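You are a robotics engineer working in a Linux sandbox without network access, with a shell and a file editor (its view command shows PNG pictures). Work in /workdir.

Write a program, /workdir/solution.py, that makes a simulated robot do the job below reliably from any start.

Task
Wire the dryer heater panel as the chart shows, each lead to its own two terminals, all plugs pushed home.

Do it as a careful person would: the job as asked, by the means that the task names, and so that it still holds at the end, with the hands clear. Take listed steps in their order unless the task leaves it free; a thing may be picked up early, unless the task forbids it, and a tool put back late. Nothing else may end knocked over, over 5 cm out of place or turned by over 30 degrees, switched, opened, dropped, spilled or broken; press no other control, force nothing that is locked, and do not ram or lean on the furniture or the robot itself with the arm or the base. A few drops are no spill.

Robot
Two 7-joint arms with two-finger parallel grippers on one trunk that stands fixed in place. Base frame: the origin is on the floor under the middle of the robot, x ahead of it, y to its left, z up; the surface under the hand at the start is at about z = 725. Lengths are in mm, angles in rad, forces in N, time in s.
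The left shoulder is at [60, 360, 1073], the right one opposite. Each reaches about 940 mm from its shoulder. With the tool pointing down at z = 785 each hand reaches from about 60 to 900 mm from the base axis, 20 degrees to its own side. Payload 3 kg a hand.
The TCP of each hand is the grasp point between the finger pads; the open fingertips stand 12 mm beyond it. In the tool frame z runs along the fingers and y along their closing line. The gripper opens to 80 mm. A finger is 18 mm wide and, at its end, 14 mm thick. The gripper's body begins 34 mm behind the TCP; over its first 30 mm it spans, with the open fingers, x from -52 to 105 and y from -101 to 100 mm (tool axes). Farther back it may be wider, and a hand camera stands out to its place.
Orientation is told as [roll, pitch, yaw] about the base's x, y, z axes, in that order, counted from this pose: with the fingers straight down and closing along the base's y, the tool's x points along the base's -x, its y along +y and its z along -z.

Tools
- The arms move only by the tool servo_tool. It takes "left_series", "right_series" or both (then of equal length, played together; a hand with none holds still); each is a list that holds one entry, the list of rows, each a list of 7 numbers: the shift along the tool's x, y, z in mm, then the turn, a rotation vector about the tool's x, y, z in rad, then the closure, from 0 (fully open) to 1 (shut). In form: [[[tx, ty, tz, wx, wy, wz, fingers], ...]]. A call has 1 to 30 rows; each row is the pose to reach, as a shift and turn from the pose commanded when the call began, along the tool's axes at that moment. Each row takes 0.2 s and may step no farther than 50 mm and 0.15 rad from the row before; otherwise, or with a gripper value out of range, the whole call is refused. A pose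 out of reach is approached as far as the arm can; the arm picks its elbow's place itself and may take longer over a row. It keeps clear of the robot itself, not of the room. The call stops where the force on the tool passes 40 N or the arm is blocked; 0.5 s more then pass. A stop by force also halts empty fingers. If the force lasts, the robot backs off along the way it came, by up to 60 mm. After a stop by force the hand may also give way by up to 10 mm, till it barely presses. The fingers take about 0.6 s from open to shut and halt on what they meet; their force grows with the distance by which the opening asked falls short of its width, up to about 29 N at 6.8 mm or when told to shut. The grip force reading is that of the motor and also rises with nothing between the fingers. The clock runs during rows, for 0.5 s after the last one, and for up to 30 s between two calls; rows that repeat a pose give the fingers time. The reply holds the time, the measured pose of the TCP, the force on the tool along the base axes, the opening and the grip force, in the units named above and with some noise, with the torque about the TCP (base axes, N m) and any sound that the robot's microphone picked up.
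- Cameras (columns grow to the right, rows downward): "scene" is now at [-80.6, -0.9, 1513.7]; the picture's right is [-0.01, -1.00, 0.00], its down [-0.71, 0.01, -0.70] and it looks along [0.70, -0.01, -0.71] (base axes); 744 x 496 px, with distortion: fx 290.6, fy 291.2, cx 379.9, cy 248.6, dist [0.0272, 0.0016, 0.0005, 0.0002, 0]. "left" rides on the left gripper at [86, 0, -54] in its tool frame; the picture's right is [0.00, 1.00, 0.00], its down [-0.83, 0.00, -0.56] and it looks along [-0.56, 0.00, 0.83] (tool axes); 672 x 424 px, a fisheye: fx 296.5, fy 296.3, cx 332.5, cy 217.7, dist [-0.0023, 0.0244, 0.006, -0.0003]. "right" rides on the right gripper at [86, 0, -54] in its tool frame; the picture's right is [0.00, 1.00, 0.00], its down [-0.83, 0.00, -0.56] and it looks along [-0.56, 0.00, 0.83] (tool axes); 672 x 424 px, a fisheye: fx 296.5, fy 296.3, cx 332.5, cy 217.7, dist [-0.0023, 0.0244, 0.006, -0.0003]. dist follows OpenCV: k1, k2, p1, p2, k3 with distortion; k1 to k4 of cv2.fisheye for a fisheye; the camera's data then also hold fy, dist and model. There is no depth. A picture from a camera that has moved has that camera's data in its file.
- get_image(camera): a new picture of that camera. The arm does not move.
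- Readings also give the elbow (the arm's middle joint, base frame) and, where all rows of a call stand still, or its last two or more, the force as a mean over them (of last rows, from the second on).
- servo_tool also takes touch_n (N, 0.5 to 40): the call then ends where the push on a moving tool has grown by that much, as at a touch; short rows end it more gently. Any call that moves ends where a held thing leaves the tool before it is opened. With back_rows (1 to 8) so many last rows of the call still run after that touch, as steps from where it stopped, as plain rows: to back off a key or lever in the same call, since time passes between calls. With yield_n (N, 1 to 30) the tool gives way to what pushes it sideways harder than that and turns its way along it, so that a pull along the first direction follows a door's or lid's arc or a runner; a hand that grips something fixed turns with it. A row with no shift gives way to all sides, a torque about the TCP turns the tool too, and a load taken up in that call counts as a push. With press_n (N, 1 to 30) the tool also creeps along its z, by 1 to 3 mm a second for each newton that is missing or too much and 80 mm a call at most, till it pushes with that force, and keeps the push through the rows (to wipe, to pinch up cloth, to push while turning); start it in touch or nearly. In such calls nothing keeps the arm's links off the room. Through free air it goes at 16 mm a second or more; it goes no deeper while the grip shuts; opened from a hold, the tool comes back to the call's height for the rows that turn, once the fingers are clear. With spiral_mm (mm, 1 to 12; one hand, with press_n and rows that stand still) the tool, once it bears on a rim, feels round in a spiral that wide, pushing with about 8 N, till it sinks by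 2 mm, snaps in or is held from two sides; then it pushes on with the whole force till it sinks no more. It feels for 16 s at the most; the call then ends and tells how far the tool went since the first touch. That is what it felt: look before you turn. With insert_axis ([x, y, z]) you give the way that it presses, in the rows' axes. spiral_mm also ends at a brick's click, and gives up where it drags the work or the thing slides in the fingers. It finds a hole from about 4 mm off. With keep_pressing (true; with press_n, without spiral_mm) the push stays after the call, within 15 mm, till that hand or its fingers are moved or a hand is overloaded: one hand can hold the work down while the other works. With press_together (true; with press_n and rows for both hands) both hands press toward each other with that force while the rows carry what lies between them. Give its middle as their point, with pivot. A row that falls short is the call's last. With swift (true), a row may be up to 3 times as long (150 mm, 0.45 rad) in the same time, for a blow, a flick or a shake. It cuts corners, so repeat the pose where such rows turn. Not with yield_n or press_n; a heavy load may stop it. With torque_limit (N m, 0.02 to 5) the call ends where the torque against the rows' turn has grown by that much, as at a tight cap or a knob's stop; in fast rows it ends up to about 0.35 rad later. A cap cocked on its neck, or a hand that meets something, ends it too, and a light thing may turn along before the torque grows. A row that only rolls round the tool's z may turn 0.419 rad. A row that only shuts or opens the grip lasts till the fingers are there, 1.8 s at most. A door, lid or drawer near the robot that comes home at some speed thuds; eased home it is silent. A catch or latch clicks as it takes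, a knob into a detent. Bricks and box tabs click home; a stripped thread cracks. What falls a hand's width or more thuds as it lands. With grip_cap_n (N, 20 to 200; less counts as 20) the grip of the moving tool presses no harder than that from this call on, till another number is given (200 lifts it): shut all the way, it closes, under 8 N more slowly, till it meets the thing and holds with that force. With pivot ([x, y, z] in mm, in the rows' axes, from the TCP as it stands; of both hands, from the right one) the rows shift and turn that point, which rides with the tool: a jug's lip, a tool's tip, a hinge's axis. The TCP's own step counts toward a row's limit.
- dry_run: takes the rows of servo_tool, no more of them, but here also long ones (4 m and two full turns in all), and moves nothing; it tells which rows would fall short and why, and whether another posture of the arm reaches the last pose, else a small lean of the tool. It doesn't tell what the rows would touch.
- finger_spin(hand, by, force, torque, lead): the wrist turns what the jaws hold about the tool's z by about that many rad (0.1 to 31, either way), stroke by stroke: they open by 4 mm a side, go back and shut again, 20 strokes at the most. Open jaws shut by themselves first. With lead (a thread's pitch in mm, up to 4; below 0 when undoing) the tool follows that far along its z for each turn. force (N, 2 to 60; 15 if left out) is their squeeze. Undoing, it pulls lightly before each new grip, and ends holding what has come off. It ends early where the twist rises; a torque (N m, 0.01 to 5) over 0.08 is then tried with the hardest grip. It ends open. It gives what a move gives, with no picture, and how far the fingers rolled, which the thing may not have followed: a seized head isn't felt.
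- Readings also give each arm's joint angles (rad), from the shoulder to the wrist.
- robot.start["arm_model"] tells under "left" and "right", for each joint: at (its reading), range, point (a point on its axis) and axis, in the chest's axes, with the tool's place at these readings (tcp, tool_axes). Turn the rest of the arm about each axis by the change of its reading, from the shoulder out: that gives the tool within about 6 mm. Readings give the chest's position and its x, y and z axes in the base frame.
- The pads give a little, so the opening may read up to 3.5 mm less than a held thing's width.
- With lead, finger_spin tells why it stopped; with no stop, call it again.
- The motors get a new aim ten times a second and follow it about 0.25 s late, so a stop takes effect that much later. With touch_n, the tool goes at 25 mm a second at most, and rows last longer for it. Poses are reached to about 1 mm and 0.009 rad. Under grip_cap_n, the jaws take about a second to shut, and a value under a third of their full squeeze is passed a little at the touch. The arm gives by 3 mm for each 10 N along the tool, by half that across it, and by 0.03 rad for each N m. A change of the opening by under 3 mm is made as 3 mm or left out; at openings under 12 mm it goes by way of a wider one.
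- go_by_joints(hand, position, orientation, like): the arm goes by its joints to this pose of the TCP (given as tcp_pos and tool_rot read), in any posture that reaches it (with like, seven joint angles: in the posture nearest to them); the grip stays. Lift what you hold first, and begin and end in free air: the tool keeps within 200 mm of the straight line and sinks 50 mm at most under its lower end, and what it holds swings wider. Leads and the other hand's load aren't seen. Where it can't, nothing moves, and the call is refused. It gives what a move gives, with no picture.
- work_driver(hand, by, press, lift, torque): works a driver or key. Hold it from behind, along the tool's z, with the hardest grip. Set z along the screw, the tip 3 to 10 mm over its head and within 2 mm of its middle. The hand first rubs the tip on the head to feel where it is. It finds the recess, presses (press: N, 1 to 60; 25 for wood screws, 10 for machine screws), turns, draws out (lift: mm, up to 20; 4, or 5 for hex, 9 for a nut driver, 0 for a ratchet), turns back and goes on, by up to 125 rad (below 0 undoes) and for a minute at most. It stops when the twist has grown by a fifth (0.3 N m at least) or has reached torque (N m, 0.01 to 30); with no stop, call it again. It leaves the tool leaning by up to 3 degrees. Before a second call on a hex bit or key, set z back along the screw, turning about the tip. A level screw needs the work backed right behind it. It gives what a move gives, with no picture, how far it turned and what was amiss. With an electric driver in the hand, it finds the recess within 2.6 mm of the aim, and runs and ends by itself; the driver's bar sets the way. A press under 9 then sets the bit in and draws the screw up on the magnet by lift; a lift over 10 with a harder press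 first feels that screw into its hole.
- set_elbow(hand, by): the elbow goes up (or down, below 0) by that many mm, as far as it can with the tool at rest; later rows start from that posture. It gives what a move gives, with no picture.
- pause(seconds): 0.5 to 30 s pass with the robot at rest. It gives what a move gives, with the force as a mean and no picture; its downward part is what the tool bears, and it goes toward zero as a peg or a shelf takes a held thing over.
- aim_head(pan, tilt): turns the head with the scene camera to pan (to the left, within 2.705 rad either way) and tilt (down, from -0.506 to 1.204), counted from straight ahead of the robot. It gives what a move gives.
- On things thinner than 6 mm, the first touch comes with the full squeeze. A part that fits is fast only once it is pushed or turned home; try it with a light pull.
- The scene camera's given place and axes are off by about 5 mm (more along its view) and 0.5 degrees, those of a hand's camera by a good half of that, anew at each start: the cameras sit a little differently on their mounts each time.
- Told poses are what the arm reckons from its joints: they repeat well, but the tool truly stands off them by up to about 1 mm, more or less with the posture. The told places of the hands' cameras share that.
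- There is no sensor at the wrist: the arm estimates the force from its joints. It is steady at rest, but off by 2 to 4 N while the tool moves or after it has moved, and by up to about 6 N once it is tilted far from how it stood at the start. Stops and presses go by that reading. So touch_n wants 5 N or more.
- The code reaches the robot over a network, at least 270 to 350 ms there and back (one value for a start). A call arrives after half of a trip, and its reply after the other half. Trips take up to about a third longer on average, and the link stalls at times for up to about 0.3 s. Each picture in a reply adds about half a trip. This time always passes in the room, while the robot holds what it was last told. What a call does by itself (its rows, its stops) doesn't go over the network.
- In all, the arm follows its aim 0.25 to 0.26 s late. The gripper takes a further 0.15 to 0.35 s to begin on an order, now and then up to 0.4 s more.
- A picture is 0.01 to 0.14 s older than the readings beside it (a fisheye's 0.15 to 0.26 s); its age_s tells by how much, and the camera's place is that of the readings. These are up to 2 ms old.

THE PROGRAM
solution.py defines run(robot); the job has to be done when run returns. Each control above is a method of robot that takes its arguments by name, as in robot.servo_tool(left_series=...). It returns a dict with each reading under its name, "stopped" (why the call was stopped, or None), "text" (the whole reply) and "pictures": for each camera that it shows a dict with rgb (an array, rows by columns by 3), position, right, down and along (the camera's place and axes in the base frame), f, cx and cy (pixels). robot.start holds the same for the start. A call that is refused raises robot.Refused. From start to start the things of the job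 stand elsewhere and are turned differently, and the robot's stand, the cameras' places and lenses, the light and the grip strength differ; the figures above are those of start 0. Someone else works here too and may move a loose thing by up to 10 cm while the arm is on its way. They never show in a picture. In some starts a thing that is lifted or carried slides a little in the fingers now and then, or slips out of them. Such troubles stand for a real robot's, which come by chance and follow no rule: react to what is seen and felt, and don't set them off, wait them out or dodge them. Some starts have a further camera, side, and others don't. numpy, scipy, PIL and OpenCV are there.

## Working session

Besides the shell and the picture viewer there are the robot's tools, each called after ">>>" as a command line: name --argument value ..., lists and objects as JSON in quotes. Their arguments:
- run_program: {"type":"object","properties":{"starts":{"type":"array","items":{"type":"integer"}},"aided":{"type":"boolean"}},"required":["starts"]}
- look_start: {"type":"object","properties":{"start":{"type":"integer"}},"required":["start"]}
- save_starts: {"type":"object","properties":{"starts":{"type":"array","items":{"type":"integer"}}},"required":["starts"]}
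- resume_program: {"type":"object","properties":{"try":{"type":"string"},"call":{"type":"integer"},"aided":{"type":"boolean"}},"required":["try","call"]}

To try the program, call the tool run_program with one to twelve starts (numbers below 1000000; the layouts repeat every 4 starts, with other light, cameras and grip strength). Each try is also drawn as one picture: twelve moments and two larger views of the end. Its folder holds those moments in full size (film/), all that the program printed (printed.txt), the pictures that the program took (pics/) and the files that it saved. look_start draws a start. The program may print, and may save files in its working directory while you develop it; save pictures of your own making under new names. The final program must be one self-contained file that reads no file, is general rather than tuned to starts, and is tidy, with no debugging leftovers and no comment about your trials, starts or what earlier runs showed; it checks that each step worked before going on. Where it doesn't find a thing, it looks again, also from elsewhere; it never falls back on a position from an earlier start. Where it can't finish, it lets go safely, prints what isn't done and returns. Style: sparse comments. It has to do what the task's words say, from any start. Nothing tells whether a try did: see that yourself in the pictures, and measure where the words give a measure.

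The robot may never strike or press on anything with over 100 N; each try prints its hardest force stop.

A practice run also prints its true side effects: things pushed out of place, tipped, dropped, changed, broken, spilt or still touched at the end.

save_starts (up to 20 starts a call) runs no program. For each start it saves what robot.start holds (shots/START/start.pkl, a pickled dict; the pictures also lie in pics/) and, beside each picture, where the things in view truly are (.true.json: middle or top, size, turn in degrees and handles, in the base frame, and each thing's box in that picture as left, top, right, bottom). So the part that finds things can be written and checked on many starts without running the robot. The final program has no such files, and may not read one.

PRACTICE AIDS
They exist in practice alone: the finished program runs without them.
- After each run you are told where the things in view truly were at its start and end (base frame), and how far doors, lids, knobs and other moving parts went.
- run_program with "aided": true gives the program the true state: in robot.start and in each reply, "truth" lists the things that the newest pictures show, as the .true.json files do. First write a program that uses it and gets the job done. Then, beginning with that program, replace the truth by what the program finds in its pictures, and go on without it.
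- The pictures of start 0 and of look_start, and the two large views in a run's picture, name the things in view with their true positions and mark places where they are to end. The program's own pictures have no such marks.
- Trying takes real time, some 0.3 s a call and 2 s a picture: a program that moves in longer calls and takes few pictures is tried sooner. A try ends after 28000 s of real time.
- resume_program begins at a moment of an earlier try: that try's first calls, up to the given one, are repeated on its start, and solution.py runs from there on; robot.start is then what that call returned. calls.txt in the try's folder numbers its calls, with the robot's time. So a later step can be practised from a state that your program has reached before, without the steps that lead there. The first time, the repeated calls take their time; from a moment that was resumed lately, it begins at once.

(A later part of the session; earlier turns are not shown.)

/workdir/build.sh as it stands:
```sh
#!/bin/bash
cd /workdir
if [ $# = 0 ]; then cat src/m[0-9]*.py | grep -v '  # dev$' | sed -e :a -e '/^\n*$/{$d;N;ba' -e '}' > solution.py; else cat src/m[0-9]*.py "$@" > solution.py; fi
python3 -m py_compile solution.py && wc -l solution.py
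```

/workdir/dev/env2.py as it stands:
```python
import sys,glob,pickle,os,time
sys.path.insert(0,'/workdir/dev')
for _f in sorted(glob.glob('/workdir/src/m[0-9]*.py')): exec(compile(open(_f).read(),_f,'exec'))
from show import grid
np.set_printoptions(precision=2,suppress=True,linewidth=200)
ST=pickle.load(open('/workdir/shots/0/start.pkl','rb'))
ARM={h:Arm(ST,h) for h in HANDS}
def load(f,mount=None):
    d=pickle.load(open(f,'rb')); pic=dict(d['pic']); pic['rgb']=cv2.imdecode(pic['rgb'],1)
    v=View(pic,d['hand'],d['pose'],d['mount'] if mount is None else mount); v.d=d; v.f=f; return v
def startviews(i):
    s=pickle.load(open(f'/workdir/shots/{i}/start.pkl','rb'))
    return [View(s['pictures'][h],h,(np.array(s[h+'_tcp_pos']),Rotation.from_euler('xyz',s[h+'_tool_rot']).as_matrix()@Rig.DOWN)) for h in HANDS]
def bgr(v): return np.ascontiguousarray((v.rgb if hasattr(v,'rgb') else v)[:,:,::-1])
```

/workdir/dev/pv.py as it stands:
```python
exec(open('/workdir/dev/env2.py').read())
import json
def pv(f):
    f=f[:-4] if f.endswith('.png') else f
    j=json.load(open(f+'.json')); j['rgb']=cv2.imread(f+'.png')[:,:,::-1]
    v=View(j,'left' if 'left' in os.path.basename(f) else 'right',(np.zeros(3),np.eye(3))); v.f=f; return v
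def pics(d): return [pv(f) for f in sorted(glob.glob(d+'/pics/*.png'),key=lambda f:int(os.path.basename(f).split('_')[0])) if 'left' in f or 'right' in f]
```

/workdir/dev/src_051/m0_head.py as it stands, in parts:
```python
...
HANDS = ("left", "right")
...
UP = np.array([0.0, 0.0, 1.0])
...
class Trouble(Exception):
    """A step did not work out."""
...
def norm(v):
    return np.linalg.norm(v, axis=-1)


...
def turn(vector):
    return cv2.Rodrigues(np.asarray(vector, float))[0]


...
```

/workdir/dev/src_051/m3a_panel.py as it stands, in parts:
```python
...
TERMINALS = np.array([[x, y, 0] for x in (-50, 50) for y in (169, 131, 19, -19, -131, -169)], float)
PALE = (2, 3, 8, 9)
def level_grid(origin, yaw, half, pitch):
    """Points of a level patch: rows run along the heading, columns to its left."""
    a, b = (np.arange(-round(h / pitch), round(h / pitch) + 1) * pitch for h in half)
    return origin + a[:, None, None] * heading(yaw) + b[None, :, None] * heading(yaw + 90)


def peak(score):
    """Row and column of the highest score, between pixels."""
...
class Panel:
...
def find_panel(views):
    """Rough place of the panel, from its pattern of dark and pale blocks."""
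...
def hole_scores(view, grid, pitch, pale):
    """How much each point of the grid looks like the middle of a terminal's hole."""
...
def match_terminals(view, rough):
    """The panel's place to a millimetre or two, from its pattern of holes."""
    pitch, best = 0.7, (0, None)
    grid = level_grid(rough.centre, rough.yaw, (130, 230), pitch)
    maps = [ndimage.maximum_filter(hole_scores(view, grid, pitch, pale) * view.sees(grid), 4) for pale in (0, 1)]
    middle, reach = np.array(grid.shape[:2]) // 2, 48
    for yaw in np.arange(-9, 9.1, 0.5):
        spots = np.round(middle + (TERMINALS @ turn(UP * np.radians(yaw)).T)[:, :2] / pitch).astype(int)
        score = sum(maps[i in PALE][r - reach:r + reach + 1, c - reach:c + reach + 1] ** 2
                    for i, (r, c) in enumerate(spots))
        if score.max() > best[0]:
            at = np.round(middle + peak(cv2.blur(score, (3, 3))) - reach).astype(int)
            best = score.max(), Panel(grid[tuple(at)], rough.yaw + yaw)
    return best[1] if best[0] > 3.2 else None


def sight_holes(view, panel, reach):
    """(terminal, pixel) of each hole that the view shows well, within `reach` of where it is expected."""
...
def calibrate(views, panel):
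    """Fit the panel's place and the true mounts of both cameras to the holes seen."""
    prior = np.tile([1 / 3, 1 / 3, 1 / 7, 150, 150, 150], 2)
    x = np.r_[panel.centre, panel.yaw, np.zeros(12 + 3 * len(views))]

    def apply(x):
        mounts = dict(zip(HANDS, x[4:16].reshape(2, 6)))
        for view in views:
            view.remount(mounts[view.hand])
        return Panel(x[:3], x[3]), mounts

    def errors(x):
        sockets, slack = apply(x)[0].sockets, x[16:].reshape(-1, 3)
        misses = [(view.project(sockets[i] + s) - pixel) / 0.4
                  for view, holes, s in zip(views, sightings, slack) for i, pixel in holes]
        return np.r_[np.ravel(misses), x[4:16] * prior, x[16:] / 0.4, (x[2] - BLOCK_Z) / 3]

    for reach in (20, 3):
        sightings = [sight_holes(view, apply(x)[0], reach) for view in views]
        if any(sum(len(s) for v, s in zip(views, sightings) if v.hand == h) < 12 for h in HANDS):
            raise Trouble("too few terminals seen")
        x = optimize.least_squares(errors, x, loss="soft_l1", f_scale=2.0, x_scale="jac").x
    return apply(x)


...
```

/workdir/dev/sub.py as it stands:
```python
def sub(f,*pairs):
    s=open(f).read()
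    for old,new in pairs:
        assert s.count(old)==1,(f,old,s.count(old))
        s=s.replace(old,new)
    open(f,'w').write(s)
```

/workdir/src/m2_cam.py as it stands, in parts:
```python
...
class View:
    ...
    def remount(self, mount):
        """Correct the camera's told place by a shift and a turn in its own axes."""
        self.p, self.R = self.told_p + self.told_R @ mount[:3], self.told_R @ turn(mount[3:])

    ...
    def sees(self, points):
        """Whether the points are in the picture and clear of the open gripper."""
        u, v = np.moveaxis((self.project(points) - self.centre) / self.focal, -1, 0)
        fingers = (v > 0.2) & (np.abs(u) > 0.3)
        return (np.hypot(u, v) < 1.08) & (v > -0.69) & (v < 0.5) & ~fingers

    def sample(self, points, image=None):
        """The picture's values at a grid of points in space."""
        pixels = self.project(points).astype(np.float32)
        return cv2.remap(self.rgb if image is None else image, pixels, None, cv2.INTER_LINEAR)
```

View /workdir/dev/a.png

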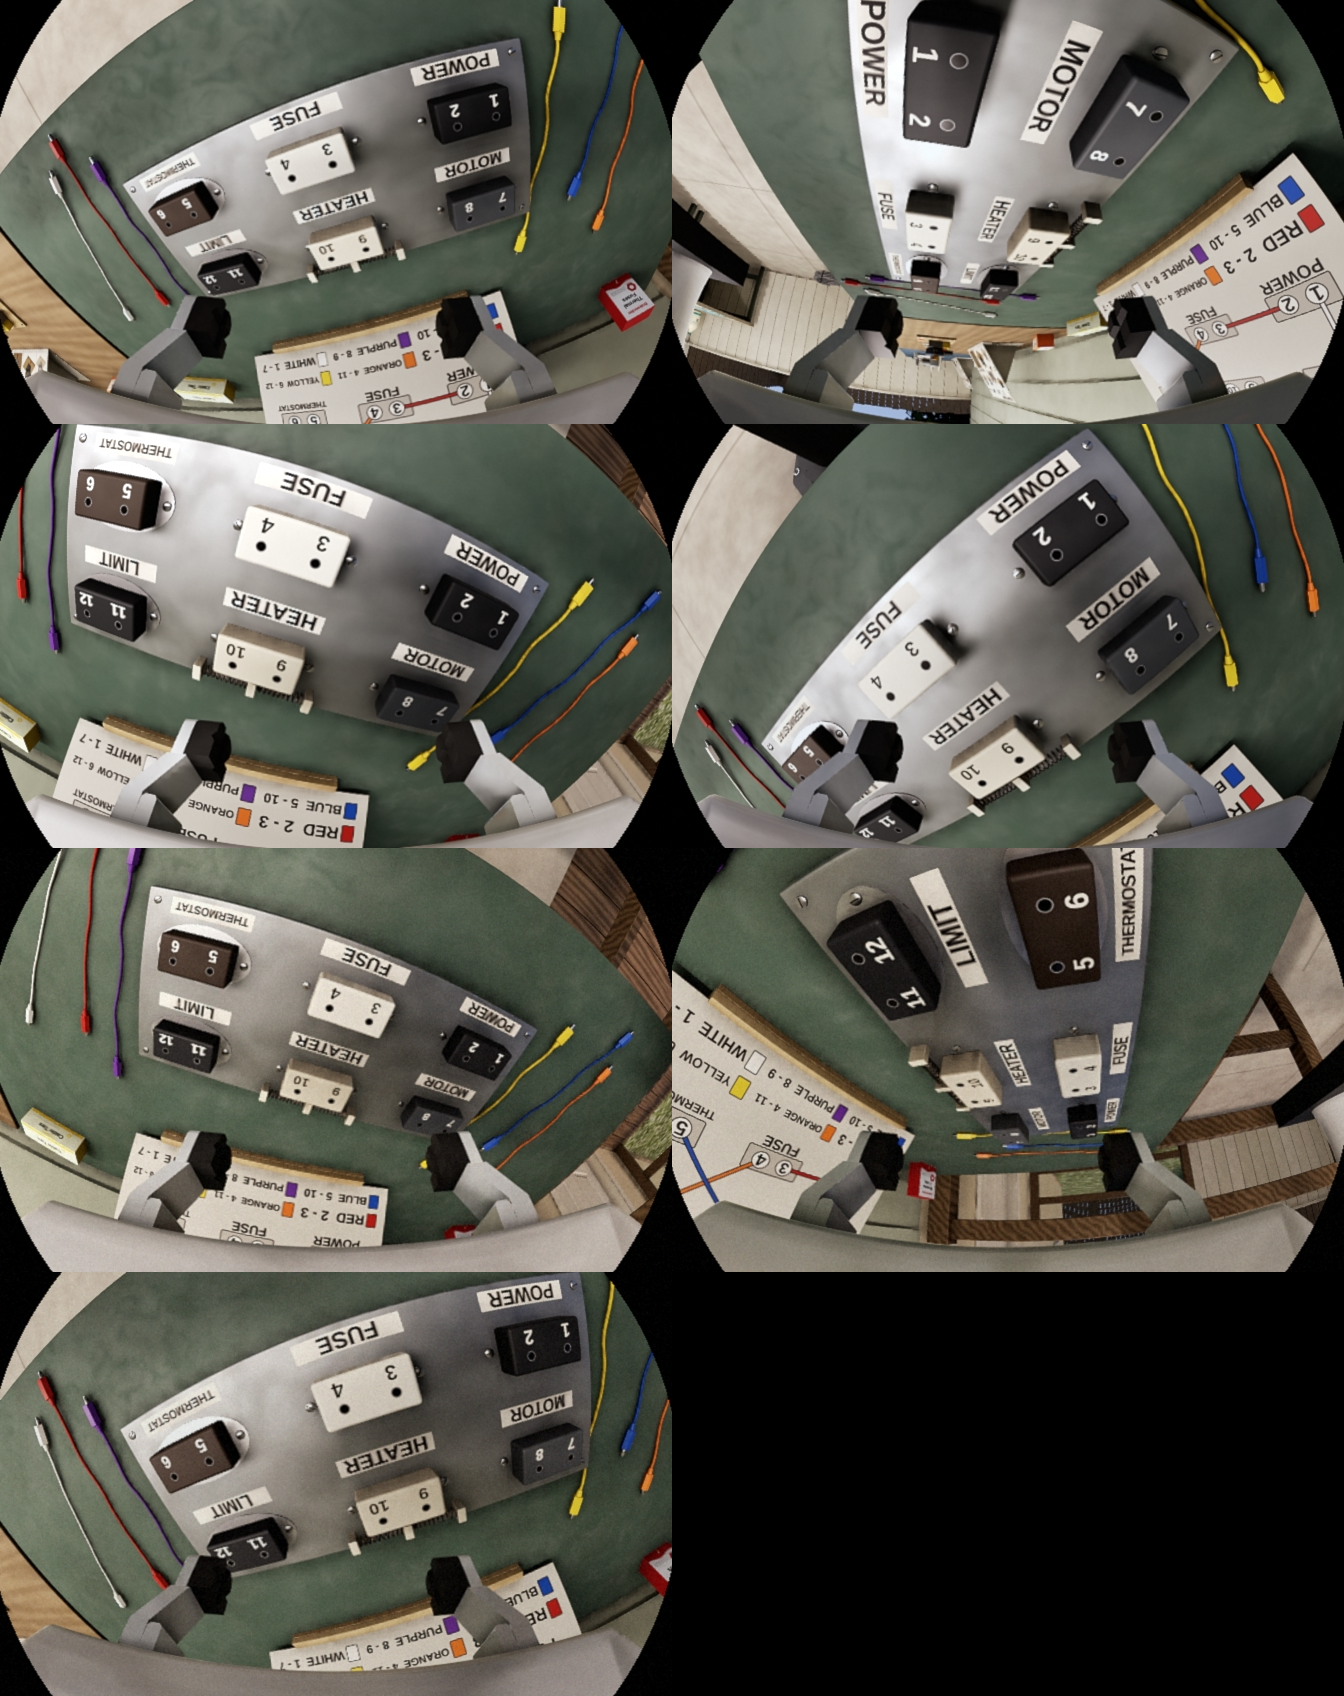

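```bash
cd /workdir; cat > dev/t23.py <<'EOF'
exec(open('/workdir/dev/pv.py').read())
vs=pics('runs/056_start311')
num=lambda v:int(os.path.basename(v.f)[:3])
first=[v for v in vs if num(v) in (5,9)]
rough=find_panel(first); panel=next(filter(None,(match_terminals(v,rough) for v in first)))
print(rough.centre,rough.yaw,panel.centre,panel.yaw)
sel=[v for v in vs if num(v) in (13,15,18,20,24,27,29)]
rows=[]
for view in sel:
    pitch=0.25; reach=20; scores={}; tiles=[]
    for i, socket in enumerate(panel.sockets):
        sight = view.p - socket
        if view.sees(socket) and sight[2] > 0.4 * norm(sight) and norm(sight) ** 2 / sight[2] < 520:
            grid = level_grid(socket, 0, (reach + 7,) * 2, pitch)
            scores[i] = hole_scores(view, grid, pitch, i in PALE)[28:-28, 28:-28]
            tiles.append(cv2.resize(view.sample(grid)[:,:,::-1],(130,130)))
    common = peak(sum(cv2.blur(ndimage.maximum_filter(s, 15), (7, 7)) ** 2 for s in scores.values()))
    print(num(view),view.hand,'common',common*pitch-reach)
    for i,s in scores.items():
        cells=np.moveaxis(np.indices(s.shape),0,-1)
        s2=np.where(norm(cells-common)*pitch<4.5,s,0)
        print('   ',i+1,'best %.2f at'%s.max(),peak(s)*pitch-reach,'near %.2f'%s2.max(),peak(s2)*pitch-reach)
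    while len(tiles)<12: tiles.append(np.zeros((130,130,3),np.uint8))
    rows.append(np.hstack(tiles))
cv2.imwrite('dev/a.png',np.vstack(rows))
EOF
python3 dev/t23.py
```

```text
[741.95  30.09 761.5 ] 2.0 [742.6   31.51 761.5 ] -0.5
13 left common [-0.62 -0.31]
    1 best 0.92 at [-1.44  0.02] near 0.92 [-1.44  0.02]
    2 best 0.94 at [-1.11 -0.19] near 0.94 [-1.11 -0.19]
    3 best 0.94 at [-0.53 -0.91] near 0.94 [-0.53 -0.91]
    4 best 0.94 at [-0.32 -1.08] near 0.94 [-0.32 -1.08]
    5 best 0.79 at [ 0.25 -1.34] near 0.79 [ 0.25 -1.34]
    6 best 0.60 at [ 0.37 -1.3 ] near 0.60 [ 0.37 -1.3 ]
    7 best 0.39 at [-13.74   2.93] near 0.38 [-0.61  0.93]
    8 best 0.49 at [-0.51  0.42] near 0.49 [-0.51  0.42]
    9 best 0.93 at [ 0.06 -0.36] near 0.93 [ 0.06 -0.36]
    10 best 0.94 at [ 0.17 -0.53] near 0.94 [ 0.17 -0.53]
15 left common [-2.12 -2.12]
    1 best 0.79 at [-2.24 -1.88] near 0.79 [-2.24 -1.88]
    2 best 0.72 at [-1.94 -2.18] near 0.72 [-1.94 -2.18]
    3 best 0.93 at [-1.34 -2.43] near 0.93 [-1.34 -2.43]
    7 best 0.66 at [-1.32 -1.22] near 0.66 [-1.32 -1.22]
    8 best 0.54 at [-1.19 -1.53] near 0.54 [-1.19 -1.53]
18 left common [-0.62 -0.62]
    1 best 0.94 at [-1.59  0.29] near 0.94 [-1.59  0.29]
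    2 best 0.96 at [-1.3  -0.02] near 0.96 [-1.3  -0.02]
    3 best 0.95 at [-0.74 -0.53] near 0.95 [-0.74 -0.53]
    4 best 0.95 at [-0.51 -0.59] near 0.95 [-0.51 -0.59]
    5 best 0.82 at [ 0.05 -0.36] near 0.82 [ 0.05 -0.36]
    6 best 0.81 at [ 0.23 -0.12] near 0.81 [ 0.23 -0.12]
    8 best 0.65 at [-0.89  0.33] near 0.65 [-0.89  0.33]
    9 best 0.94 at [-0.52 -0.06] near 0.94 [-0.52 -0.06]
    10 best 0.95 at [-0.4  -0.09] near 0.95 [-0.4  -0.09]
    11 best 0.93 at [-0.04  0.1 ] near 0.93 [-0.04  0.1 ]
    12 best 0.90 at [0.05 0.24] near 0.90 [0.05 0.24]
20 left common [-1.88 -0.62]
    1 best 0.95 at [-2.29 -0.59] near 0.95 [-2.29 -0.59]
    2 best 0.94 at [-2.1 -0.8] near 0.94 [-2.1 -0.8]
    3 best 0.95 at [-1.41 -1.01] near 0.95 [-1.41 -1.01]
    4 best 0.95 at [-1.21 -1.01] near 0.95 [-1.21 -1.01]
    7 best 0.65 at [-1.69  0.18] near 0.65 [-1.69  0.18]
    8 best 0.69 at [-1.55 -0.09] near 0.69 [-1.55 -0.09]
    9 best 0.95 at [-1.11 -0.55] near 0.95 [-1.11 -0.55]
    10 best 0.95 at [-0.98 -0.62] near 0.95 [-0.98 -0.62]
24 right common [-3.76 -6.42]
    1 best 0.84 at [ -2.99 -13.05] near 0.18 [ 0.4  -7.52]
    2 best 0.88 at [ -2.69 -11.5 ] near 0.75 [ -2.86 -10.65]
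    3 best 0.95 at [-2.06 -7.38] near 0.95 [-2.06 -7.38]
    4 best 0.96 at [-1.78 -5.86] near 0.96 [-1.78 -5.86]
    5 best 0.90 at [-1.09 -1.43] near 0.46 [-1.84 -2.57]
    6 best 0.87 at [-0.92  0.18] near 0.24 [ 0.01 -6.77]
    9 best 0.93 at [-5.95 -6.8 ] near 0.93 [-5.95 -6.8 ]
    10 best 0.94 at [-5.67 -5.33] near 0.94 [-5.67 -5.33]
    11 best 0.83 at [-5.14 -1.03] near 0.54 [-4.4  -2.08]
    12 best 0.88 at [-4.79  0.54] near 0.23 [-1.32 -5.18]
27 right common [-3.79 -2.34]
    4 best 0.94 at [  2.63 -10.7 ] near 0.30 [-2.12  1.65]
    5 best 0.87 at [ 3.11 -4.06] near 0.28 [-2.85 -3.29]
    6 best 0.85 at [ 3.34 -1.71] near 0.23 [-2.91 -0.52]
    11 best 0.85 at [-3.01 -3.6 ] near 0.85 [-3.01 -3.6 ]
    12 best 0.86 at [-2.86 -1.22] near 0.86 [-2.86 -1.22]
29 right common [-4.95 -5.59]
    1 best 0.87 at [ -3.9  -13.69] near 0.22 [-4.52 -7.13]
    2 best 0.91 at [ -3.56 -11.78] near 0.19 [-4.6  -4.98]
    3 best 0.96 at [-2.8  -6.69] near 0.96 [-2.8  -6.69]
    4 best 0.97 at [-2.56 -4.95] near 0.97 [-2.56 -4.95]
    5 best 0.80 at [-1.83  0.22] near 0.14 [-3.   -6.81]
    6 best 0.80 at [-1.52  1.84] near 0.13 [-0.62 -5.09]
    7 best 0.51 at [ -8.5 -12.8] near 0.19 [-7.06 -5.52]
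    8 best 0.67 at [ -8.34 -11.18] near 0.20 [-6.86 -4.07]
    9 best 0.95 at [-7.47 -6.06] near 0.95 [-7.47 -6.06]
    10 best 0.96 at [-7.22 -4.28] near 0.96 [-7.22 -4.28]
    11 best 0.89 at [-6.49  0.69] near 0.25 [-2.55 -4.74]
```

View /workdir/dev/a.png

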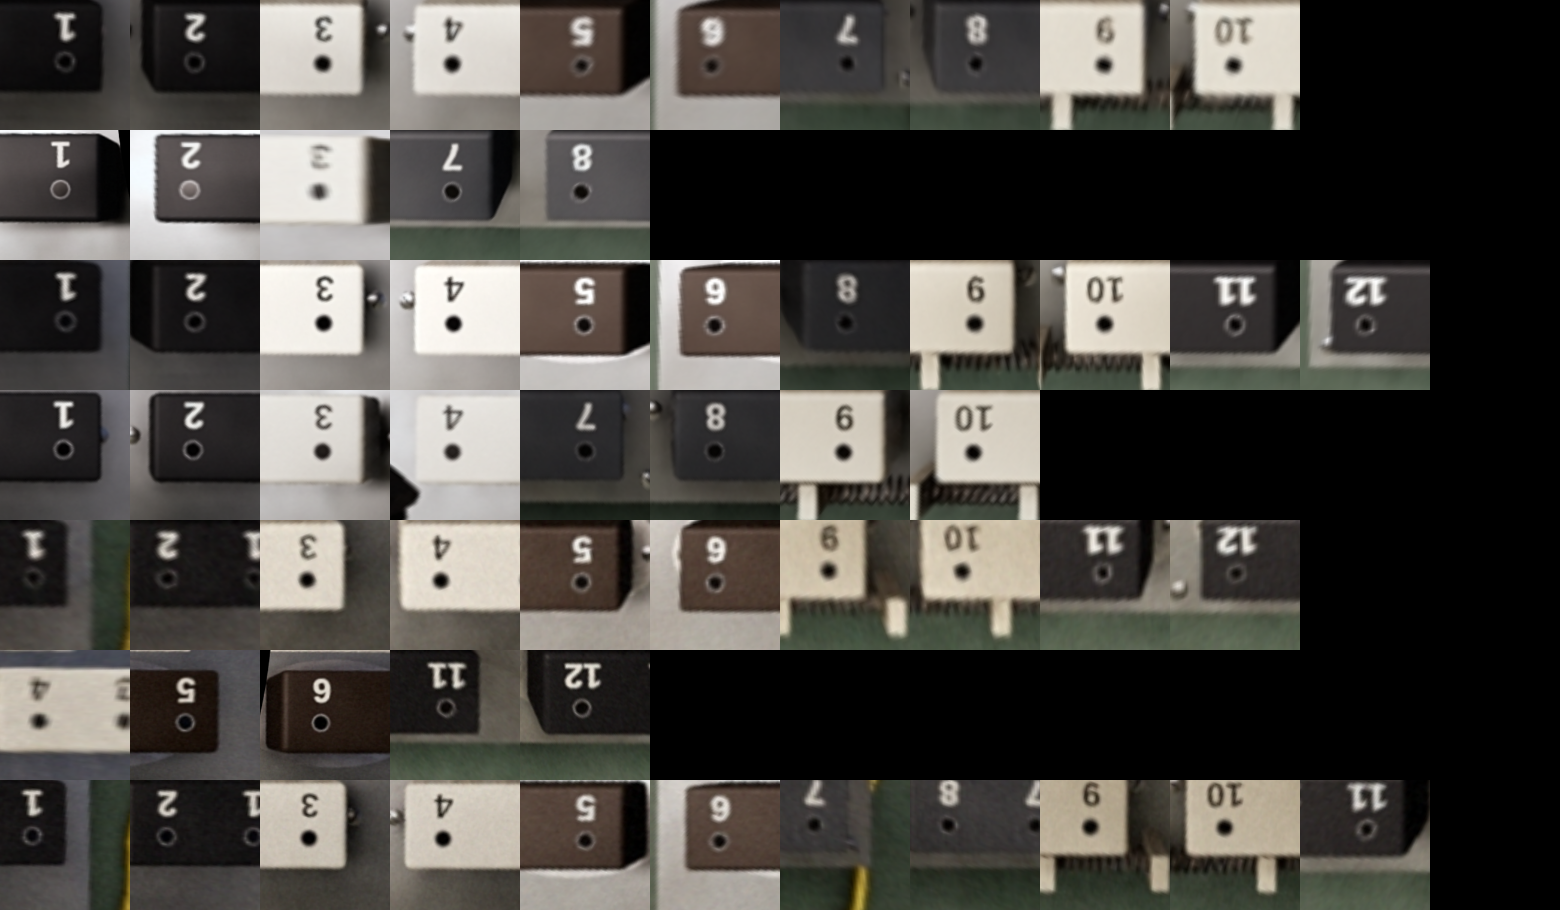

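```bash
cd /workdir; cat > dev/t24.py <<'EOF'
exec(open('/workdir/dev/pv.py').read())
num=lambda v:int(os.path.basename(v.f)[:3])
def survey_views(d):
    fs=sorted([f for f in glob.glob(d+'/pics/*.png') if ('left' in f or 'right' in f) and 0<int(os.path.basename(f).split('_')[0])<32],key=lambda f:int(os.path.basename(f).split('_')[0]))
    vs=[pv(f) for f in fs]
    return vs[:2],vs[2:9]
dirs={}
for d in sorted(glob.glob('runs/04[4-9]_*')+glob.glob('runs/05[0-9]_*')):
    a,b=survey_views(d)
    if [v.hand for v in a+b]==['left','right']+['left']*4+['right']*3: dirs[int(d.split('start')[1])]=d
if __name__=='__main__':
    print(len(dirs))
    for s,d in sorted(dirs.items()):
        first,views=survey_views(d)
        rough=find_panel(first); ms=[match_terminals(v,rough) for v in first]; panel=next(filter(None,ms))
        n=[len(sight_holes(v,panel,20)) for v in views]
        try:
            p,m=calibrate(views,panel)
            print(s,[x is not None for x in ms],n,p.centre,'%.2f'%p.yaw,*(np.r_[m[h][:3],np.degrees(m[h][3:])].round(1) for h in HANDS))
        except Trouble as t: print(s,[x is not None for x in ms],n,t)
EOF
python3 dev/t24.py; nproc
```

```text
48
46 [True, True] [8, 5, 10, 8, 10, 5, 9] [740.22  29.72 761.3 ] 0.08 [-0.   1.6 -1.9  0.  -0.  -0.4] [ 0.3 -0.6 -3.2 -0.3  0.1 -0.1]
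47 [True, True] [8, 4, 10, 8, 10, 5, 10] [740.06  30.92 762.83] 0.09 [-0.2 -0.1 -4.6 -0.2  0.1 -0.2] [-2.   0.6 -2.4  0.  -0.1 -0.4]
48 [True, True] [6, 4, 8, 6, 10, 5, 9] [739.24  29.01 762.27] -0.19 [ 0.4 -0.3  4.2  0.1 -0.4  0.3] [ 0.1  2.4  2.5 -0.1  0.1  0.2]
49 [True, True] [8, 4, 10, 7, 10, 5, 10] [739.93  28.59 761.9 ] -0.25 [-0.5 -1.8  1.   0.2 -0.2  0.2] [ 1.8 -0.2 -0.7  0.  -0.  -0. ]
50 [True, True] [8, 4, 10, 8, 8, 4, 7] [740.85  29.95 760.67] 0.11 [-1.  -1.   3.3 -0.   0.   0.1] [-0.1 -0.4 -5.8 -0.2  0.3  0. ]
51 [True, True] [8, 4, 11, 8, 10, 5, 9] [740.07  30.24 762.24] 0.19 [-1.8  0.3 -0.2 -0.1  0.1 -0.2] [-1.8 -1.7 -6.   0.1  0.3 -0.1]
52 [True, True] [8, 4, 11, 8, 10, 5, 10] [740.35  31.21 762.28] 0.09 [ 1.4  2.7 -2.7 -0.1 -0.   0.1] [ 0.9 -0.9 -2.6  0.1  0.3  0.3]
53 [True, True] [8, 4, 10, 8, 8, 3, 7] [739.78  29.53 762.31] -0.04 [ 1.2 -1.8 -2.4 -0.   0.3  0.1] [-0.6  2.1 -6.2 -0.   0.1  0.1]
54 [True, True] [7, 3, 8, 6, 10, 5, 9] [739.39  30.27 762.36] -0.02 [-2.7  1.3  4.8  0.  -0.2 -0.1] [1.6 1.  2.3 0.1 0.  0.2]
55 [True, True] [6, 2, 8, 8, 8, 4, 7] [740.74  29.9  762.27] 0.00 [ 0.6  4.5 -5.1 -0.   0.4  0.1] [ 0.5 -3.2  2.7 -0.2 -0.1 -0.2]
56 [True, True] [8, 4, 10, 8, 10, 5, 9] [740.86  29.9  762.34] -0.09 [-0.4 -1.9 -3.5 -0.1  0.1 -0.1] [ 0.7  1.7 -1.1 -0.2 -0.1 -0.1]
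57 [True, True] [8, 5, 10, 8, 10, 5, 9] [739.01  30.23 763.48] -0.26 [ 2.3 -2.7 -4.9 -0.2 -0.   0.1] [-0.9  2.6  1.6 -0.2 -0.3  0.1]
58 [True, True] [8, 4, 10, 6, 8, 4, 6] [740.8   31.19 761.88] 0.12 [ 1.6 -0.4  0.1 -0.1  0.1 -0.3] [ 0.1  2.5 -5.3 -0.1 -0.3 -0.3]
59 [True, True] [8, 4, 11, 7, 10, 5, 9] [740.18  30.2  762.91] -0.04 [ 1.8  1.6  2.2  0.  -0.1 -0.2] [-0.5  1.3  1.2 -0.   0.   0.1]
60 [True, True] [8, 4, 10, 8, 8, 5, 7] [739.03  28.67 761.88] -0.16 [-0.3 -1.2 -2.1 -0.2 -0.3  0.3] [-2.   0.5  5.7 -0.2 -0.  -0. ]
63 [True, True] [8, 4, 11, 8, 10, 5, 9] [740.05  30.55 762.69] 0.09 [ 0.4  0.3 -3.4 -0.1 -0.2  0. ] [ 1.3 -0.5 -0.8  0.   0.2 -0.1]
200 [True, True] [7, 4, 10, 7, 10, 5, 9] [740.01  31.06 762.02] 0.06 [-1.1  0.5  0.6  0.2  0.   0.1] [ 0.6 -0.7  0.4 -0.1  0.4 -0.2]
201 [True, True] [7, 4, 6, 8, 10, 5, 9] [740.21  29.95 762.91] 0.08 [1.  2.5 3.9 0.1 0.5 0.1] [-0.6  0.7 -3.8 -0.2  0.1  0.2]
202 [True, True] [6, 3, 4, 4, 10, 5, 9] [740.28  30.25 762.03] 0.19 [ 2.   2.  -8.6 -0.1  0.1 -0.2] [ 1.1  2.2 -2.8  0.   0.2 -0.4]
203 [True, True] [6, 4, 8, 7, 10, 5, 10] [739.33  30.35 763.26] -0.16 [ 1.5  0.9 -8.8  0.   0.1  0.3] [-3.5  1.1 -3.1 -0.2 -0.3  0. ]
204 [True, True] [8, 5, 10, 8, 10, 4, 10] [739.79  29.09 761.13] -0.16 [-0.9  3.3  5.2 -0.1 -0.1 -0.2] [-0.2  1.7  0.1 -0.2  0.1  0.1]
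205 [True, True] [8, 4, 11, 8, 10, 5, 10] [739.22  30.06 763.81] 0.06 [ 1.5  0.3  0.3 -0.2  0.1  0. ] [ 1.3 -1.3 -4.5 -0.1 -0.1  0.1]
206 [True, True] [8, 4, 10, 7, 10, 5, 9] [739.39  29.01 761.8 ] -0.08 [ 1.4 -0.7 -1.6 -0.2  0.   0.3] [-0.2  1.1 -3.6 -0.   0.3 -0. ]
207 [True, True] [7, 4, 9, 8, 10, 4, 9] [739.59  29.82 762.09] -0.17 [-2.1  0.6  3.   0.1  0.1  0.4] [-1.4  1.7 -2.3 -0.5 -0.1  0.3]
208 [True, True] [8, 4, 10, 8, 8, 4, 7] [740.38  28.99 761.85] -0.11 [ 1.5 -3.8 -1.5 -0.   0.3  0.1] [ 1.  -2.2  2.6  0.2 -0.1  0.1]
209 [True, True] [7, 4, 8, 8, 10, 4, 9] [741.41  30.62 761.33] 0.10 [ 0.9 -0.1  4.5 -0.2  0.1 -0.1] [ 0.1  3.2 -1.2 -0.1  0.2 -0.3]
210 [True, True] [8, 4, 8, 8, 10, 5, 7] [739.85  30.   763.07] 0.12 [ 0.4  0.5  2.7 -0.1  0.2 -0.1] [ 1.1  0.8 -5.9  0.2  0.2 -0.2]
211 [True, True] [8, 5, 11, 8, 10, 5, 9] [741.04  30.2  761.99] 0.18 [-2.2  0.1  2.2 -0.3  0.3 -0.1] [-1.6  0.3  0.9  0.3  0.  -0.3]
212 [True, True] [6, 3, 8, 6, 10, 5, 10] [741.12  29.86 762.57] -0.03 [ 0.1 -0.8  4.4  0.3 -0.2 -0.2] [ 1.8  0.3 -2.3  0.1 -0.   0.1]
213 [True, True] [8, 4, 11, 8, 10, 5, 10] [740.3   30.95 761.43] 0.21 [ 0.4 -1.2 -0.   0.2  0.  -0.2] [ 3.3 -3.3 -2.1 -0.1  0.1  0.1]
214 [True, True] [8, 4, 10, 8, 10, 5, 9] [739.86  29.19 761.7 ] -0.27 [-0.3  1.2 -2.7 -0.3  0.1  0.3] [ 2.9 -0.7 -3.5 -0.1  0.2  0.1]
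215 [True, True] [8, 4, 11, 8, 8, 5, 6] [740.92  29.41 762.57] -0.06 [-0.2 -0.6  1.6 -0.1  0.3  0. ] [ 0.3  1.5  5.5 -0.2  0.1 -0.1]
216 [True, True] [8, 4, 10, 8, 8, 5, 7] [740.38  29.52 761.41] 0.13 [-1.3 -2.3  1.6 -0.1 -0.2  0.1] [-1.3  0.1 -5.1 -0.1  0.   0.1]
217 [True, True] [8, 4, 11, 8, 10, 5, 7] [739.28  30.34 762.62] -0.08 [ 1.3 -0.8  1.4  0.  -0.2 -0. ] [-1.8 -2.1  2.2 -0.3 -0.2 -0.1]
218 [True, True] [8, 4, 11, 8, 10, 5, 9] [739.54  30.83 762.89] -0.04 [-0.4 -0.5  0.5 -0.1  0.1 -0.2] [-0.7 -0.1 -3.2 -0.1  0.   0.2]
219 [True, True] [8, 4, 11, 8, 10, 5, 10] [740.89  29.49 761.81] 0.10 [-2.8  0.7  0.  -0.   0.1  0.1] [ 2.6 -1.8 -0.   0.   0.2  0.2]
300 [True, True] [6, 3, 8, 8, 10, 5, 10] [740.26  30.16 763.36] 0.19 [-0.  -0.5  3.8  0.1 -0.1 -0.1] [ 2.1 -0.1 -5.4 -0.1  0.4  0. ]
301 [True, True] [6, 2, 4, 4, 8, 2, 6] [740.26  29.93 761.58] 0.09 [ 0.1 -1.7  7.2  0.1  0.1 -0.1] [ 0.6 -2.6  5.7  0.1  0.4  0.1]
302 [True, True] [7, 4, 8, 8, 10, 5, 8] [740.31  30.33 763.17] -0.02 [ 1.5  1.   3.4 -0.3  0.2  0. ] [-1.2  2.1  3.   0.   0.   0. ]
303 [True, True] [8, 4, 10, 8, 10, 5, 10] [739.37  29.38 762.36] -0.12 [ 1.7  2.2 -0.7  0.1  0.1  0.2] [ 0.5  0.2 -3.1  0.2 -0.   0.2]
304 [True, True] [8, 4, 11, 8, 10, 5, 9] [740.32  28.64 762.21] -0.14 [ 0.3  0.7 -0.7 -0.1  0.2  0. ] [ 0.1  2.   4.6 -0.3  0.3  0.2]
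305 [True, True] [8, 5, 10, 8, 7, 4, 4] [740.35  30.81 761.8 ] 0.21 [-0.1 -0.6 -3.1 -0.  -0.   0.1] [-1.5 -0.9  7.9  0.2 -0.3 -0.3]
306 [True, True] [8, 4, 10, 8, 8, 4, 6] [740.02  29.38 760.67] -0.12 [-3.8 -1.4  3.7 -0.2 -0.  -0. ] [ 2.8 -1.7  4.5 -0.1  0.1  0.3]
307 [True, True] [8, 4, 11, 8, 10, 5, 9] [740.77  29.74 759.87] -0.17 [ 0.5  0.3 -1.3  0.1  0.1 -0.2] [ 2.  -2.1  2.5  0.1  0.   0. ]
308 [True, True] [7, 4, 9, 6, 10, 5, 10] [739.46  30.14 763.  ] -0.28 [ 1.1 -1.1  1.6  0.3 -0.2  0.1] [-2.1  3.3  0.1 -0.  -0.5  0.2]
309 [True, True] [7, 4, 7, 8, 10, 5, 9] [740.46  29.02 762.43] -0.11 [0.5 1.9 4.2 0.2 0.1 0.3] [ 0.6  3.1 -3.2  0.3 -0.   0.1]
310 [True, True] [8, 5, 9, 6, 10, 5, 9] [740.32  29.25 760.74] 0.04 [-2.4  1.8 -1.6 -0.3  0.1  0. ] [-0.5 -2.1  2.7  0.2  0.1 -0.2]
311 [True, True] [7, 4, 11, 8, 4, 2, 4] too few terminals seen
2
```

```bash
cd /workdir; cp -r src dev/src_056; cat dev/sub.py; python3 - <<'EOF'
exec(open('dev/sub.py').read())
sub('src/m3a_panel.py',
('''    for yaw in np.arange(-9, 9.1, 0.5):
        spots = np.round(middle + (TERMINALS @ turn(UP * np.radians(yaw)).T)[:, :2] / pitch).astype(int)
''','''    for yaw, scale in itertools.product(np.arange(-9, 9.1, 0.5), np.arange(0.93, 1.071, 0.01)):
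        spots = np.round(middle + (TERMINALS @ turn(UP * np.radians(yaw)).T)[:, :2] * scale / pitch).astype(int)
'''),
('''    for reach in (20, 3):
        sightings = [sight_holes(view, apply(x)[0], reach) for view in views]
        if any(sum(len(s) for v, s in zip(views, sightings) if v.hand == h) < 12 for h in HANDS):
''','''    for reach, fewest in ((24, 3), (16, 3), (8, 6), (3, 12)):
        sightings = [sight_holes(view, apply(x)[0], reach) for view in views]
        if any(sum(len(s) for v, s in zip(views, sightings) if v.hand == h) < fewest for h in HANDS):
'''))
EOF
cat > dev/t25.py <<'EOF'
__name__='x'
exec(open('/workdir/dev/t24.py').read())
import sys
rng=np.random.default_rng(int(sys.argv[1])); G=float(sys.argv[2])
bad=0
for s,d in sorted(dirs.items())[int(sys.argv[1])%2::2]:
    first,views=survey_views(d)
    rough=find_panel(first); panel=next(filter(None,(match_terminals(v,rough) for v in first)))
    p0,m0=calibrate(views,panel)
    truth=[(v.p.copy(),v.R.copy()) for v in views]
    for v in first: v.remount(m0[v.hand])
    e={h:np.r_[rng.normal(0,1.8*G,2),rng.choice([-1,1])*rng.uniform(3,4.5)*G*1.1,np.radians(rng.normal(0,0.22*G,3))] for h in HANDS}
    for v in first+views:
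        v.remount(m0[v.hand]); v.told_p,v.told_R=v.p,v.R; v.remount(e[v.hand]); v.told_p,v.told_R=v.p,v.R; v.remount(np.zeros(6))
    t=time.time()
    rough=find_panel(first); ms=[match_terminals(v,rough) for v in first]; panel=next(filter(None,ms),None)
    try:
        if panel is None: raise Trouble('no panel')
        p,m=calibrate(views,panel)
        err=max(norm((v.p-p.centre)-(tp-p0.centre)) for v,(tp,tR) in zip(views,truth))
        n=[len(sight_holes(v,p,3)) for v in views]
        print(s,[x is not None for x in ms],[round(e[h][2]) for h in HANDS],n,p.centre-p0.centre,'%.2f'%(p.yaw-p0.yaw),'err %.2f'%err,'%.1fs'%(time.time()-t),flush=True)
    except Trouble as tr: print(s,'FAIL',tr,[x is not None for x in ms],e,flush=True)
EOF
export OMP_NUM_THREADS=1; python3 dev/t25.py 0 3 > dev/o0.txt 2>&1 & python3 dev/t25.py 1 3 > dev/o1.txt 2>&1; wait; cat dev/o0.txt dev/o1.txt
```

```text
def sub(f,*pairs):
    s=open(f).read()
    for old,new in pairs:
        assert s.count(old)==1,(f,old,s.count(old))
        s=s.replace(old,new)
    open(f,'w').write(s)
46 [True, True] [-10, -15] [8, 4, 10, 8, 10, 4, 9] [-0.02  0.   -0.03] 0.08 err 0.34 2.6s
48 [True, True] [14, -13] [7, 4, 10, 7, 10, 5, 9] [0.03 0.05 0.08] -0.12 err 0.32 2.7s
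50 [True, True] [-13, 11] [8, 4, 10, 8, 10, 4, 9] [-0.05  0.03 -0.2 ] -0.04 err 0.29 2.5s
52 [True, True] [-13, -10] [8, 4, 11, 8, 10, 4, 10] [0.05 0.09 0.31] 0.05 err 0.53 2.7s
54 [True, True] [11, -11] [8, 4, 10, 8, 10, 5, 9] [ 0.01 -0.05  0.07] 0.05 err 0.22 2.6s
56 [True, True] [12, 12] [8, 3, 10, 8, 10, 5, 9] [ 0.01  0.02 -0.07] 0.09 err 0.35 2.9s
58 [True, True] [12, 15] [8, 4, 10, 6, 10, 4, 9] [ 0.04 -0.04 -0.03] 0.26 err 0.82 3.1s
60 [True, True] [-15, 12] [8, 3, 10, 8, 10, 5, 10] [-0.03  0.07 -0.2 ] -0.20 err 0.59 2.6s
200 [True, True] [15, -10] [7, 4, 10, 7, 10, 5, 9] [-0.08  0.03 -0.35] 0.15 err 0.57 2.7s
202 [True, True] [12, -14] [8, 4, 11, 8, 10, 5, 9] [-0.   -0.04  0.13] -0.02 err 0.35 2.7s
204 [True, True] [-11, 13] [8, 5, 10, 8, 10, 5, 9] [0.06 0.04 0.14] 0.10 err 0.38 2.8s
206 [True, True] [14, -13] [8, 4, 10, 7, 10, 4, 9] [ 0.11 -0.02  0.34] -0.08 err 0.48 2.6s
208 [True, True] [-12, -11] [8, 4, 10, 8, 10, 4, 10] [-0.12  0.06 -0.38] -0.16 err 0.62 2.5s
210 [True, True] [11, -14] [8, 4, 10, 8, 10, 4, 9] [-0.02 -0.05  0.18] 0.03 err 0.39 2.6s
212 [True, True] [12, -12] [8, 3, 11, 8, 10, 4, 10] [-0.08  0.04 -0.19] -0.10 err 0.53 2.5s
214 [True, True] [13, 13] [8, 4, 10, 8, 10, 4, 9] [-0.04  0.02 -0.23] -0.03 err 0.24 2.6s
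216 [True, True] [10, 14] [8, 3, 10, 8, 10, 5, 9] [-0.1   0.02 -0.42] 0.13 err 0.54 2.9s
218 [True, True] [11, -14] [8, 3, 11, 8, 10, 4, 9] [-0.05 -0.   -0.12] -0.12 err 0.64 2.8s
300 [True, True] [11, 13] [7, 4, 11, 8, 10, 4, 10] [0.14 0.01 0.32] -0.04 err 0.39 3.3s
302 [True, True] [14, 14] [8, 5, 11, 8, 10, 5, 10] [-0.06  0.05 -0.31] -0.07 err 0.33 2.7s
304 [True, True] [13, -11] [8, 4, 11, 8, 10, 5, 9] [ 0.02 -0.02  0.09] -0.16 err 0.50 2.8s
306 [True, True] [-15, 13] [8, 3, 10, 8, 10, 5, 9] [ 0.03  0.01 -0.09] 0.10 err 0.32 2.8s
308 [True, True] [12, -13] [7, 4, 10, 8, 10, 5, 10] [ 0.13 -0.13  0.2 ] 0.19 err 0.70 2.8s
310 [True, True] [14, 12] [8, 5, 10, 6, 10, 5, 9] [-0.07  0.05 -0.42] 0.20 err 0.70 2.8s
47 [True, True] [-15, -10] [8, 3, 10, 8, 10, 5, 10] [ 0.11 -0.02  0.42] 0.23 err 0.67 2.5s
49 [True, True] [-11, -12] [8, 3, 10, 8, 10, 5, 10] [-0.08 -0.02 -0.09] -0.04 err 0.36 2.6s
51 [True, True] [15, -14] [8, 3, 11, 8, 10, 4, 9] [ 0.06 -0.06  0.11] 0.41 err 1.21 2.6s
53 [True, True] [13, 11] [8, 4, 10, 7, 10, 3, 9] [0.04 0.05 0.05] -0.03 err 0.26 2.5s
55 [True, True] [-10, -10] [8, 4, 10, 8, 10, 4, 10] [ 0.01 -0.1   0.14] 0.18 err 0.68 2.6s
57 [True, True] [14, 13] [8, 4, 10, 8, 10, 5, 9] [-0.03  0.06 -0.34] -0.05 err 0.46 2.8s
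59 [True, True] [-11, 11] [8, 4, 11, 8, 10, 5, 9] [ 0.05 -0.01  0.2 ] 0.03 err 0.16 2.8s
63 [True, True] [11, -13] [8, 3, 11, 8, 10, 5, 9] [ 0.   -0.01 -0.09] -0.01 err 0.28 2.6s
201 [True, True] [11, 14] [7, 4, 10, 8, 10, 4, 9] [0.11 0.02 0.2 ] 0.06 err 0.41 2.9s
203 [True, True] [13, -10] [7, 3, 10, 8, 10, 4, 10] [ 0.15 -0.11  0.56] 0.18 err 0.56 2.8s
205 [True, True] [-14, 12] [8, 4, 11, 8, 10, 4, 10] [-0.11 -0.04 -0.36] -0.10 err 0.61 2.7s
207 [True, True] [-11, 11] [8, 4, 10, 8, 10, 5, 9] [ 0.06 -0.05  0.2 ] -0.04 err 0.18 2.7s
209 [True, True] [15, -15] [7, 4, 11, 8, 10, 5, 9] [0.08 0.08 0.02] 0.19 err 0.82 2.7s
211 [True, True] [12, -14] [8, 5, 11, 8, 10, 5, 9] [-0.03  0.   -0.23] 0.26 err 0.80 2.6s
213 [True, True] [-11, 14] [8, 4, 11, 8, 10, 4, 10] [-0.12  0.04 -0.51] 0.02 err 0.43 2.6s
215 [True, True] [-13, -13] [8, 4, 11, 8, 10, 5, 10] [ 0.02 -0.    0.25] 0.11 err 0.43 2.7s
217 [True, True] [-14, 13] [8, 4, 11, 8, 10, 4, 9] [ 0.03 -0.09  0.03] 0.05 err 0.31 2.8s
219 [True, True] [11, 12] [8, 3, 11, 8, 10, 5, 10] [ 0.01 -0.03 -0.13] 0.03 err 0.26 2.6s
301 [True, True] [-10, 11] [8, 4, 10, 5, 10, 5, 9] [-0.09  0.03 -0.4 ] 0.02 err 0.41 2.9s
303 [True, True] [-12, -11] [8, 4, 10, 8, 10, 4, 10] [-0.08 -0.01 -0.1 ] -0.10 err 0.45 2.8s
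305 [True, True] [10, 12] [8, 4, 10, 8, 10, 5, 9] [-0.   -0.02 -0.18] -0.03 err 0.37 2.7s
307 [True, True] [10, -14] [8, 4, 11, 8, 10, 5, 9] [-0.02  0.02 -0.19] 0.03 err 0.29 2.7s
309 [True, True] [10, -10] [9, 4, 11, 8, 10, 5, 9] [ 0.06 -0.01  0.27] 0.06 err 0.25 2.8s
311 [True, True] [-13, -13] [7, 3, 11, 8, 10, 5, 10] [0.12 0.01 0.5 ] -0.01 err 0.31 2.7s
```

```bash
cd /workdir; ./build.sh; cat runs/056_start309/printed.txt; head -5 runs/056_start309/calls.txt; for s in 300 301 305 309; do echo == $s; wc -l runs/056_start$s/calls.txt; awk '{print $2,$3}' runs/056_start$s/calls.txt | head -0; done; sed -n 100,130p runs/056_start309/calls.txt | cut -c1-200
```

```text
1427 solution.py
All leads are plugged in as the chart shows.
1 1.9 s go_by_joints
2 4.0 s go_by_joints
3 7.3 s go_by_joints
4 7.7 s get_image
5 11.2 s go_by_joints
== 300
820 runs/056_start300/calls.txt
== 301
858 runs/056_start301/calls.txt
== 305
842 runs/056_start305/calls.txt
== 309
974 runs/056_start309/calls.txt
100 207.3 s servo_tool
101 208.3 s servo_tool
102 209.3 s servo_tool
103 210.3 s servo_tool
104 212.6 s pause
105 212.9 s get_image
106 214.7 s servo_tool
107 222.4 s servo_tool
108 240.2 s servo_tool
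109 241.3 s servo_tool
110 241.6 s get_image
111 243.3 s servo_tool
112 243.6 s get_image
113 244.8 s servo_tool
114 245.8 s servo_tool
115 246.9 s servo_tool
116 247.9 s servo_tool
117 250.5 s servo_tool
118 253.4 s servo_tool
119 254.8 s servo_tool
120 256.2 s servo_tool
121 257.6 s servo_tool
122 259.0 s servo_tool
123 260.4 s servo_tool
124 261.7 s servo_tool
125 262.9 s servo_tool
126 264.5 s servo_tool
127 265.8 s servo_tool
128 267.1 s servo_tool
129 268.1 s servo_tool
130 269.9 s servo_tool
```

```bash
cd /workdir; for s in 301 305 309; do echo == $s; ls runs/056_start$s/pics/*.png | xargs -n1 basename | sed 's/.png//; s/_left/L/; s/_right/R/' | sort -n | tr '\n' ' '; echo; done; cat dev/x13.py
```

```text
== 301
000L 000R 000_scene 000_side 005L 009R 013L 015L 018L 020L 024R 027R 029R 033L 036L 043L 048R 051R 064R 078L 082L 086L 089L 090R 101R 106R 117R 121R 124R 127R 128L 137L 144R 146R 169L 172L 200L 206R 211L 214L 227R 230R 233R 236R 237L 246L 256L 259L 263L 266L 267R 276R 282R 284R 309L 311L 340L 346R 351L 355R 358R 370L 373L 376L 380L 381R 390R 400R 403R 406R 409R 410L 418L 425L 427L 450R 452R 480L 485R 491L 495R 498R 509L 513L 516L 519L 520R 529R 535R 545R 548R 551R 554R 555L 563L 569R 571R 592L 594L 623L 628R 633L 637L 648R 651R 654R 657R 658L 666L 673L 682L 685L 688L 691L 692R 701R 707R 709R 744L 746L 774L 779R 785L 788L 799R 802R 805R 808R 809L 817L 822L 832L 835L 838L 841L 842R 851R 857R 859R 883L 885L 915L 920R 
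== 305
000L 000R 000_scene 005L 009R 013L 015L 018L 020L 024R 027R 029R 033L 036L 043L 048R 051R 064R 078L 082L 086L 089L 090R 101R 112R 116R 119R 122R 123L 130L 137R 139R 165L 167L 196L 202R 207L 211L 223R 226R 230R 233R 234L 239L 242L 252L 255L 259L 262L 263R 273R 279R 281R 303L 305L 336L 341R 346L 350R 354R 365L 369L 372L 375L 376R 383R 393R 396R 399R 402R 403L 412L 417L 419L 454R 456R 492L 497R 503L 507R 510R 521L 525L 528L 531L 532R 541R 551R 554R 557R 560R 561L 569L 575R 577R 602L 604L 634L 639R 645L 648L 659R 662R 665R 668R 669L 678L 687L 690L 693L 696L 697R 706R 712R 714R 736L 738L 774L 779R 784L 787L 799R 802R 805R 808R 809L 814L 823L 827L 830L 833L 834R 843R 849R 851R 870L 872L 898L 903R 
== 309
000L 000R 000_scene 005L 009R 013L 015L 018L 020L 024R 027R 029R 033L 036L 043L 048R 051R 063R 078L 082L 086L 089L 090R 100R 111R 115R 118R 122R 123L 132L 139R 141R 168L 170L 257L 262R 268L 271L 283R 286R 289R 292R 293L 302L 312L 315L 318L 321L 322R 332R 338R 340R 363L 365L 394L 400R 405L 409R 412R 424L 427L 430L 433L 434R 444R 453R 456R 459R 463R 464L 472L 479L 481L 585R 587R 625L 630R 636L 640R 643R 654L 657L 660L 664L 665R 674R 683R 686R 689R 692R 693L 702L 707R 709R 733L 735L 769L 774R 779L 782L 793R 796R 799R 803R 804L 812L 821L 824L 827L 830L 831R 837R 843R 845R 866L 868L 895L 900R 905L 908L 919R 922R 925R 929R 930L 936L 942L 951L 954L 957L 960L 961R 970R 976R 978R 1000L 1002L 1034L 1039R 
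# light logging: no extra calls
import sys
np.set_printoptions(precision=1, suppress=True, linewidth=200)
_call=Rig.call; _log=[]; _n=[0]
def _c(self,name,**k):
    before={h:(self.pose(h)[0],self.force(h)) for h in HANDS}
    r=_call(self,name,**k); _n[0]+=1
    f=sys._getframe(1); names=[]
    while f and len(names)<6: names.append(f.f_code.co_name); f=f.f_back
    h='left' if 'left_series' in k else 'right'
    extra=[l for l in r['text'].split('\n') if l.strip() and not l.startswith(('t:','left_','right_','chest','head ','left joints','right joints','stops so far'))]
    if name=='servo_tool':
        _log.append('%d %s %s F%s %s %s'%(_n[0],h,self.pose(h)[0],self.force(h),'<'.join(x for x in names if x not in('play','move','nudge','go'))[:40],[e[:110] for e in extra if 'as much as was asked' not in e]))
    if r.get('stopped') and 'as much as was asked' not in r['stopped']: print('STOP',_log[-1][:230])
    return r
Rig.call=_c
_run=run
def run(robot):
    try: _run(robot)
    finally: open('log.txt','w').write('\n'.join(_log))
```

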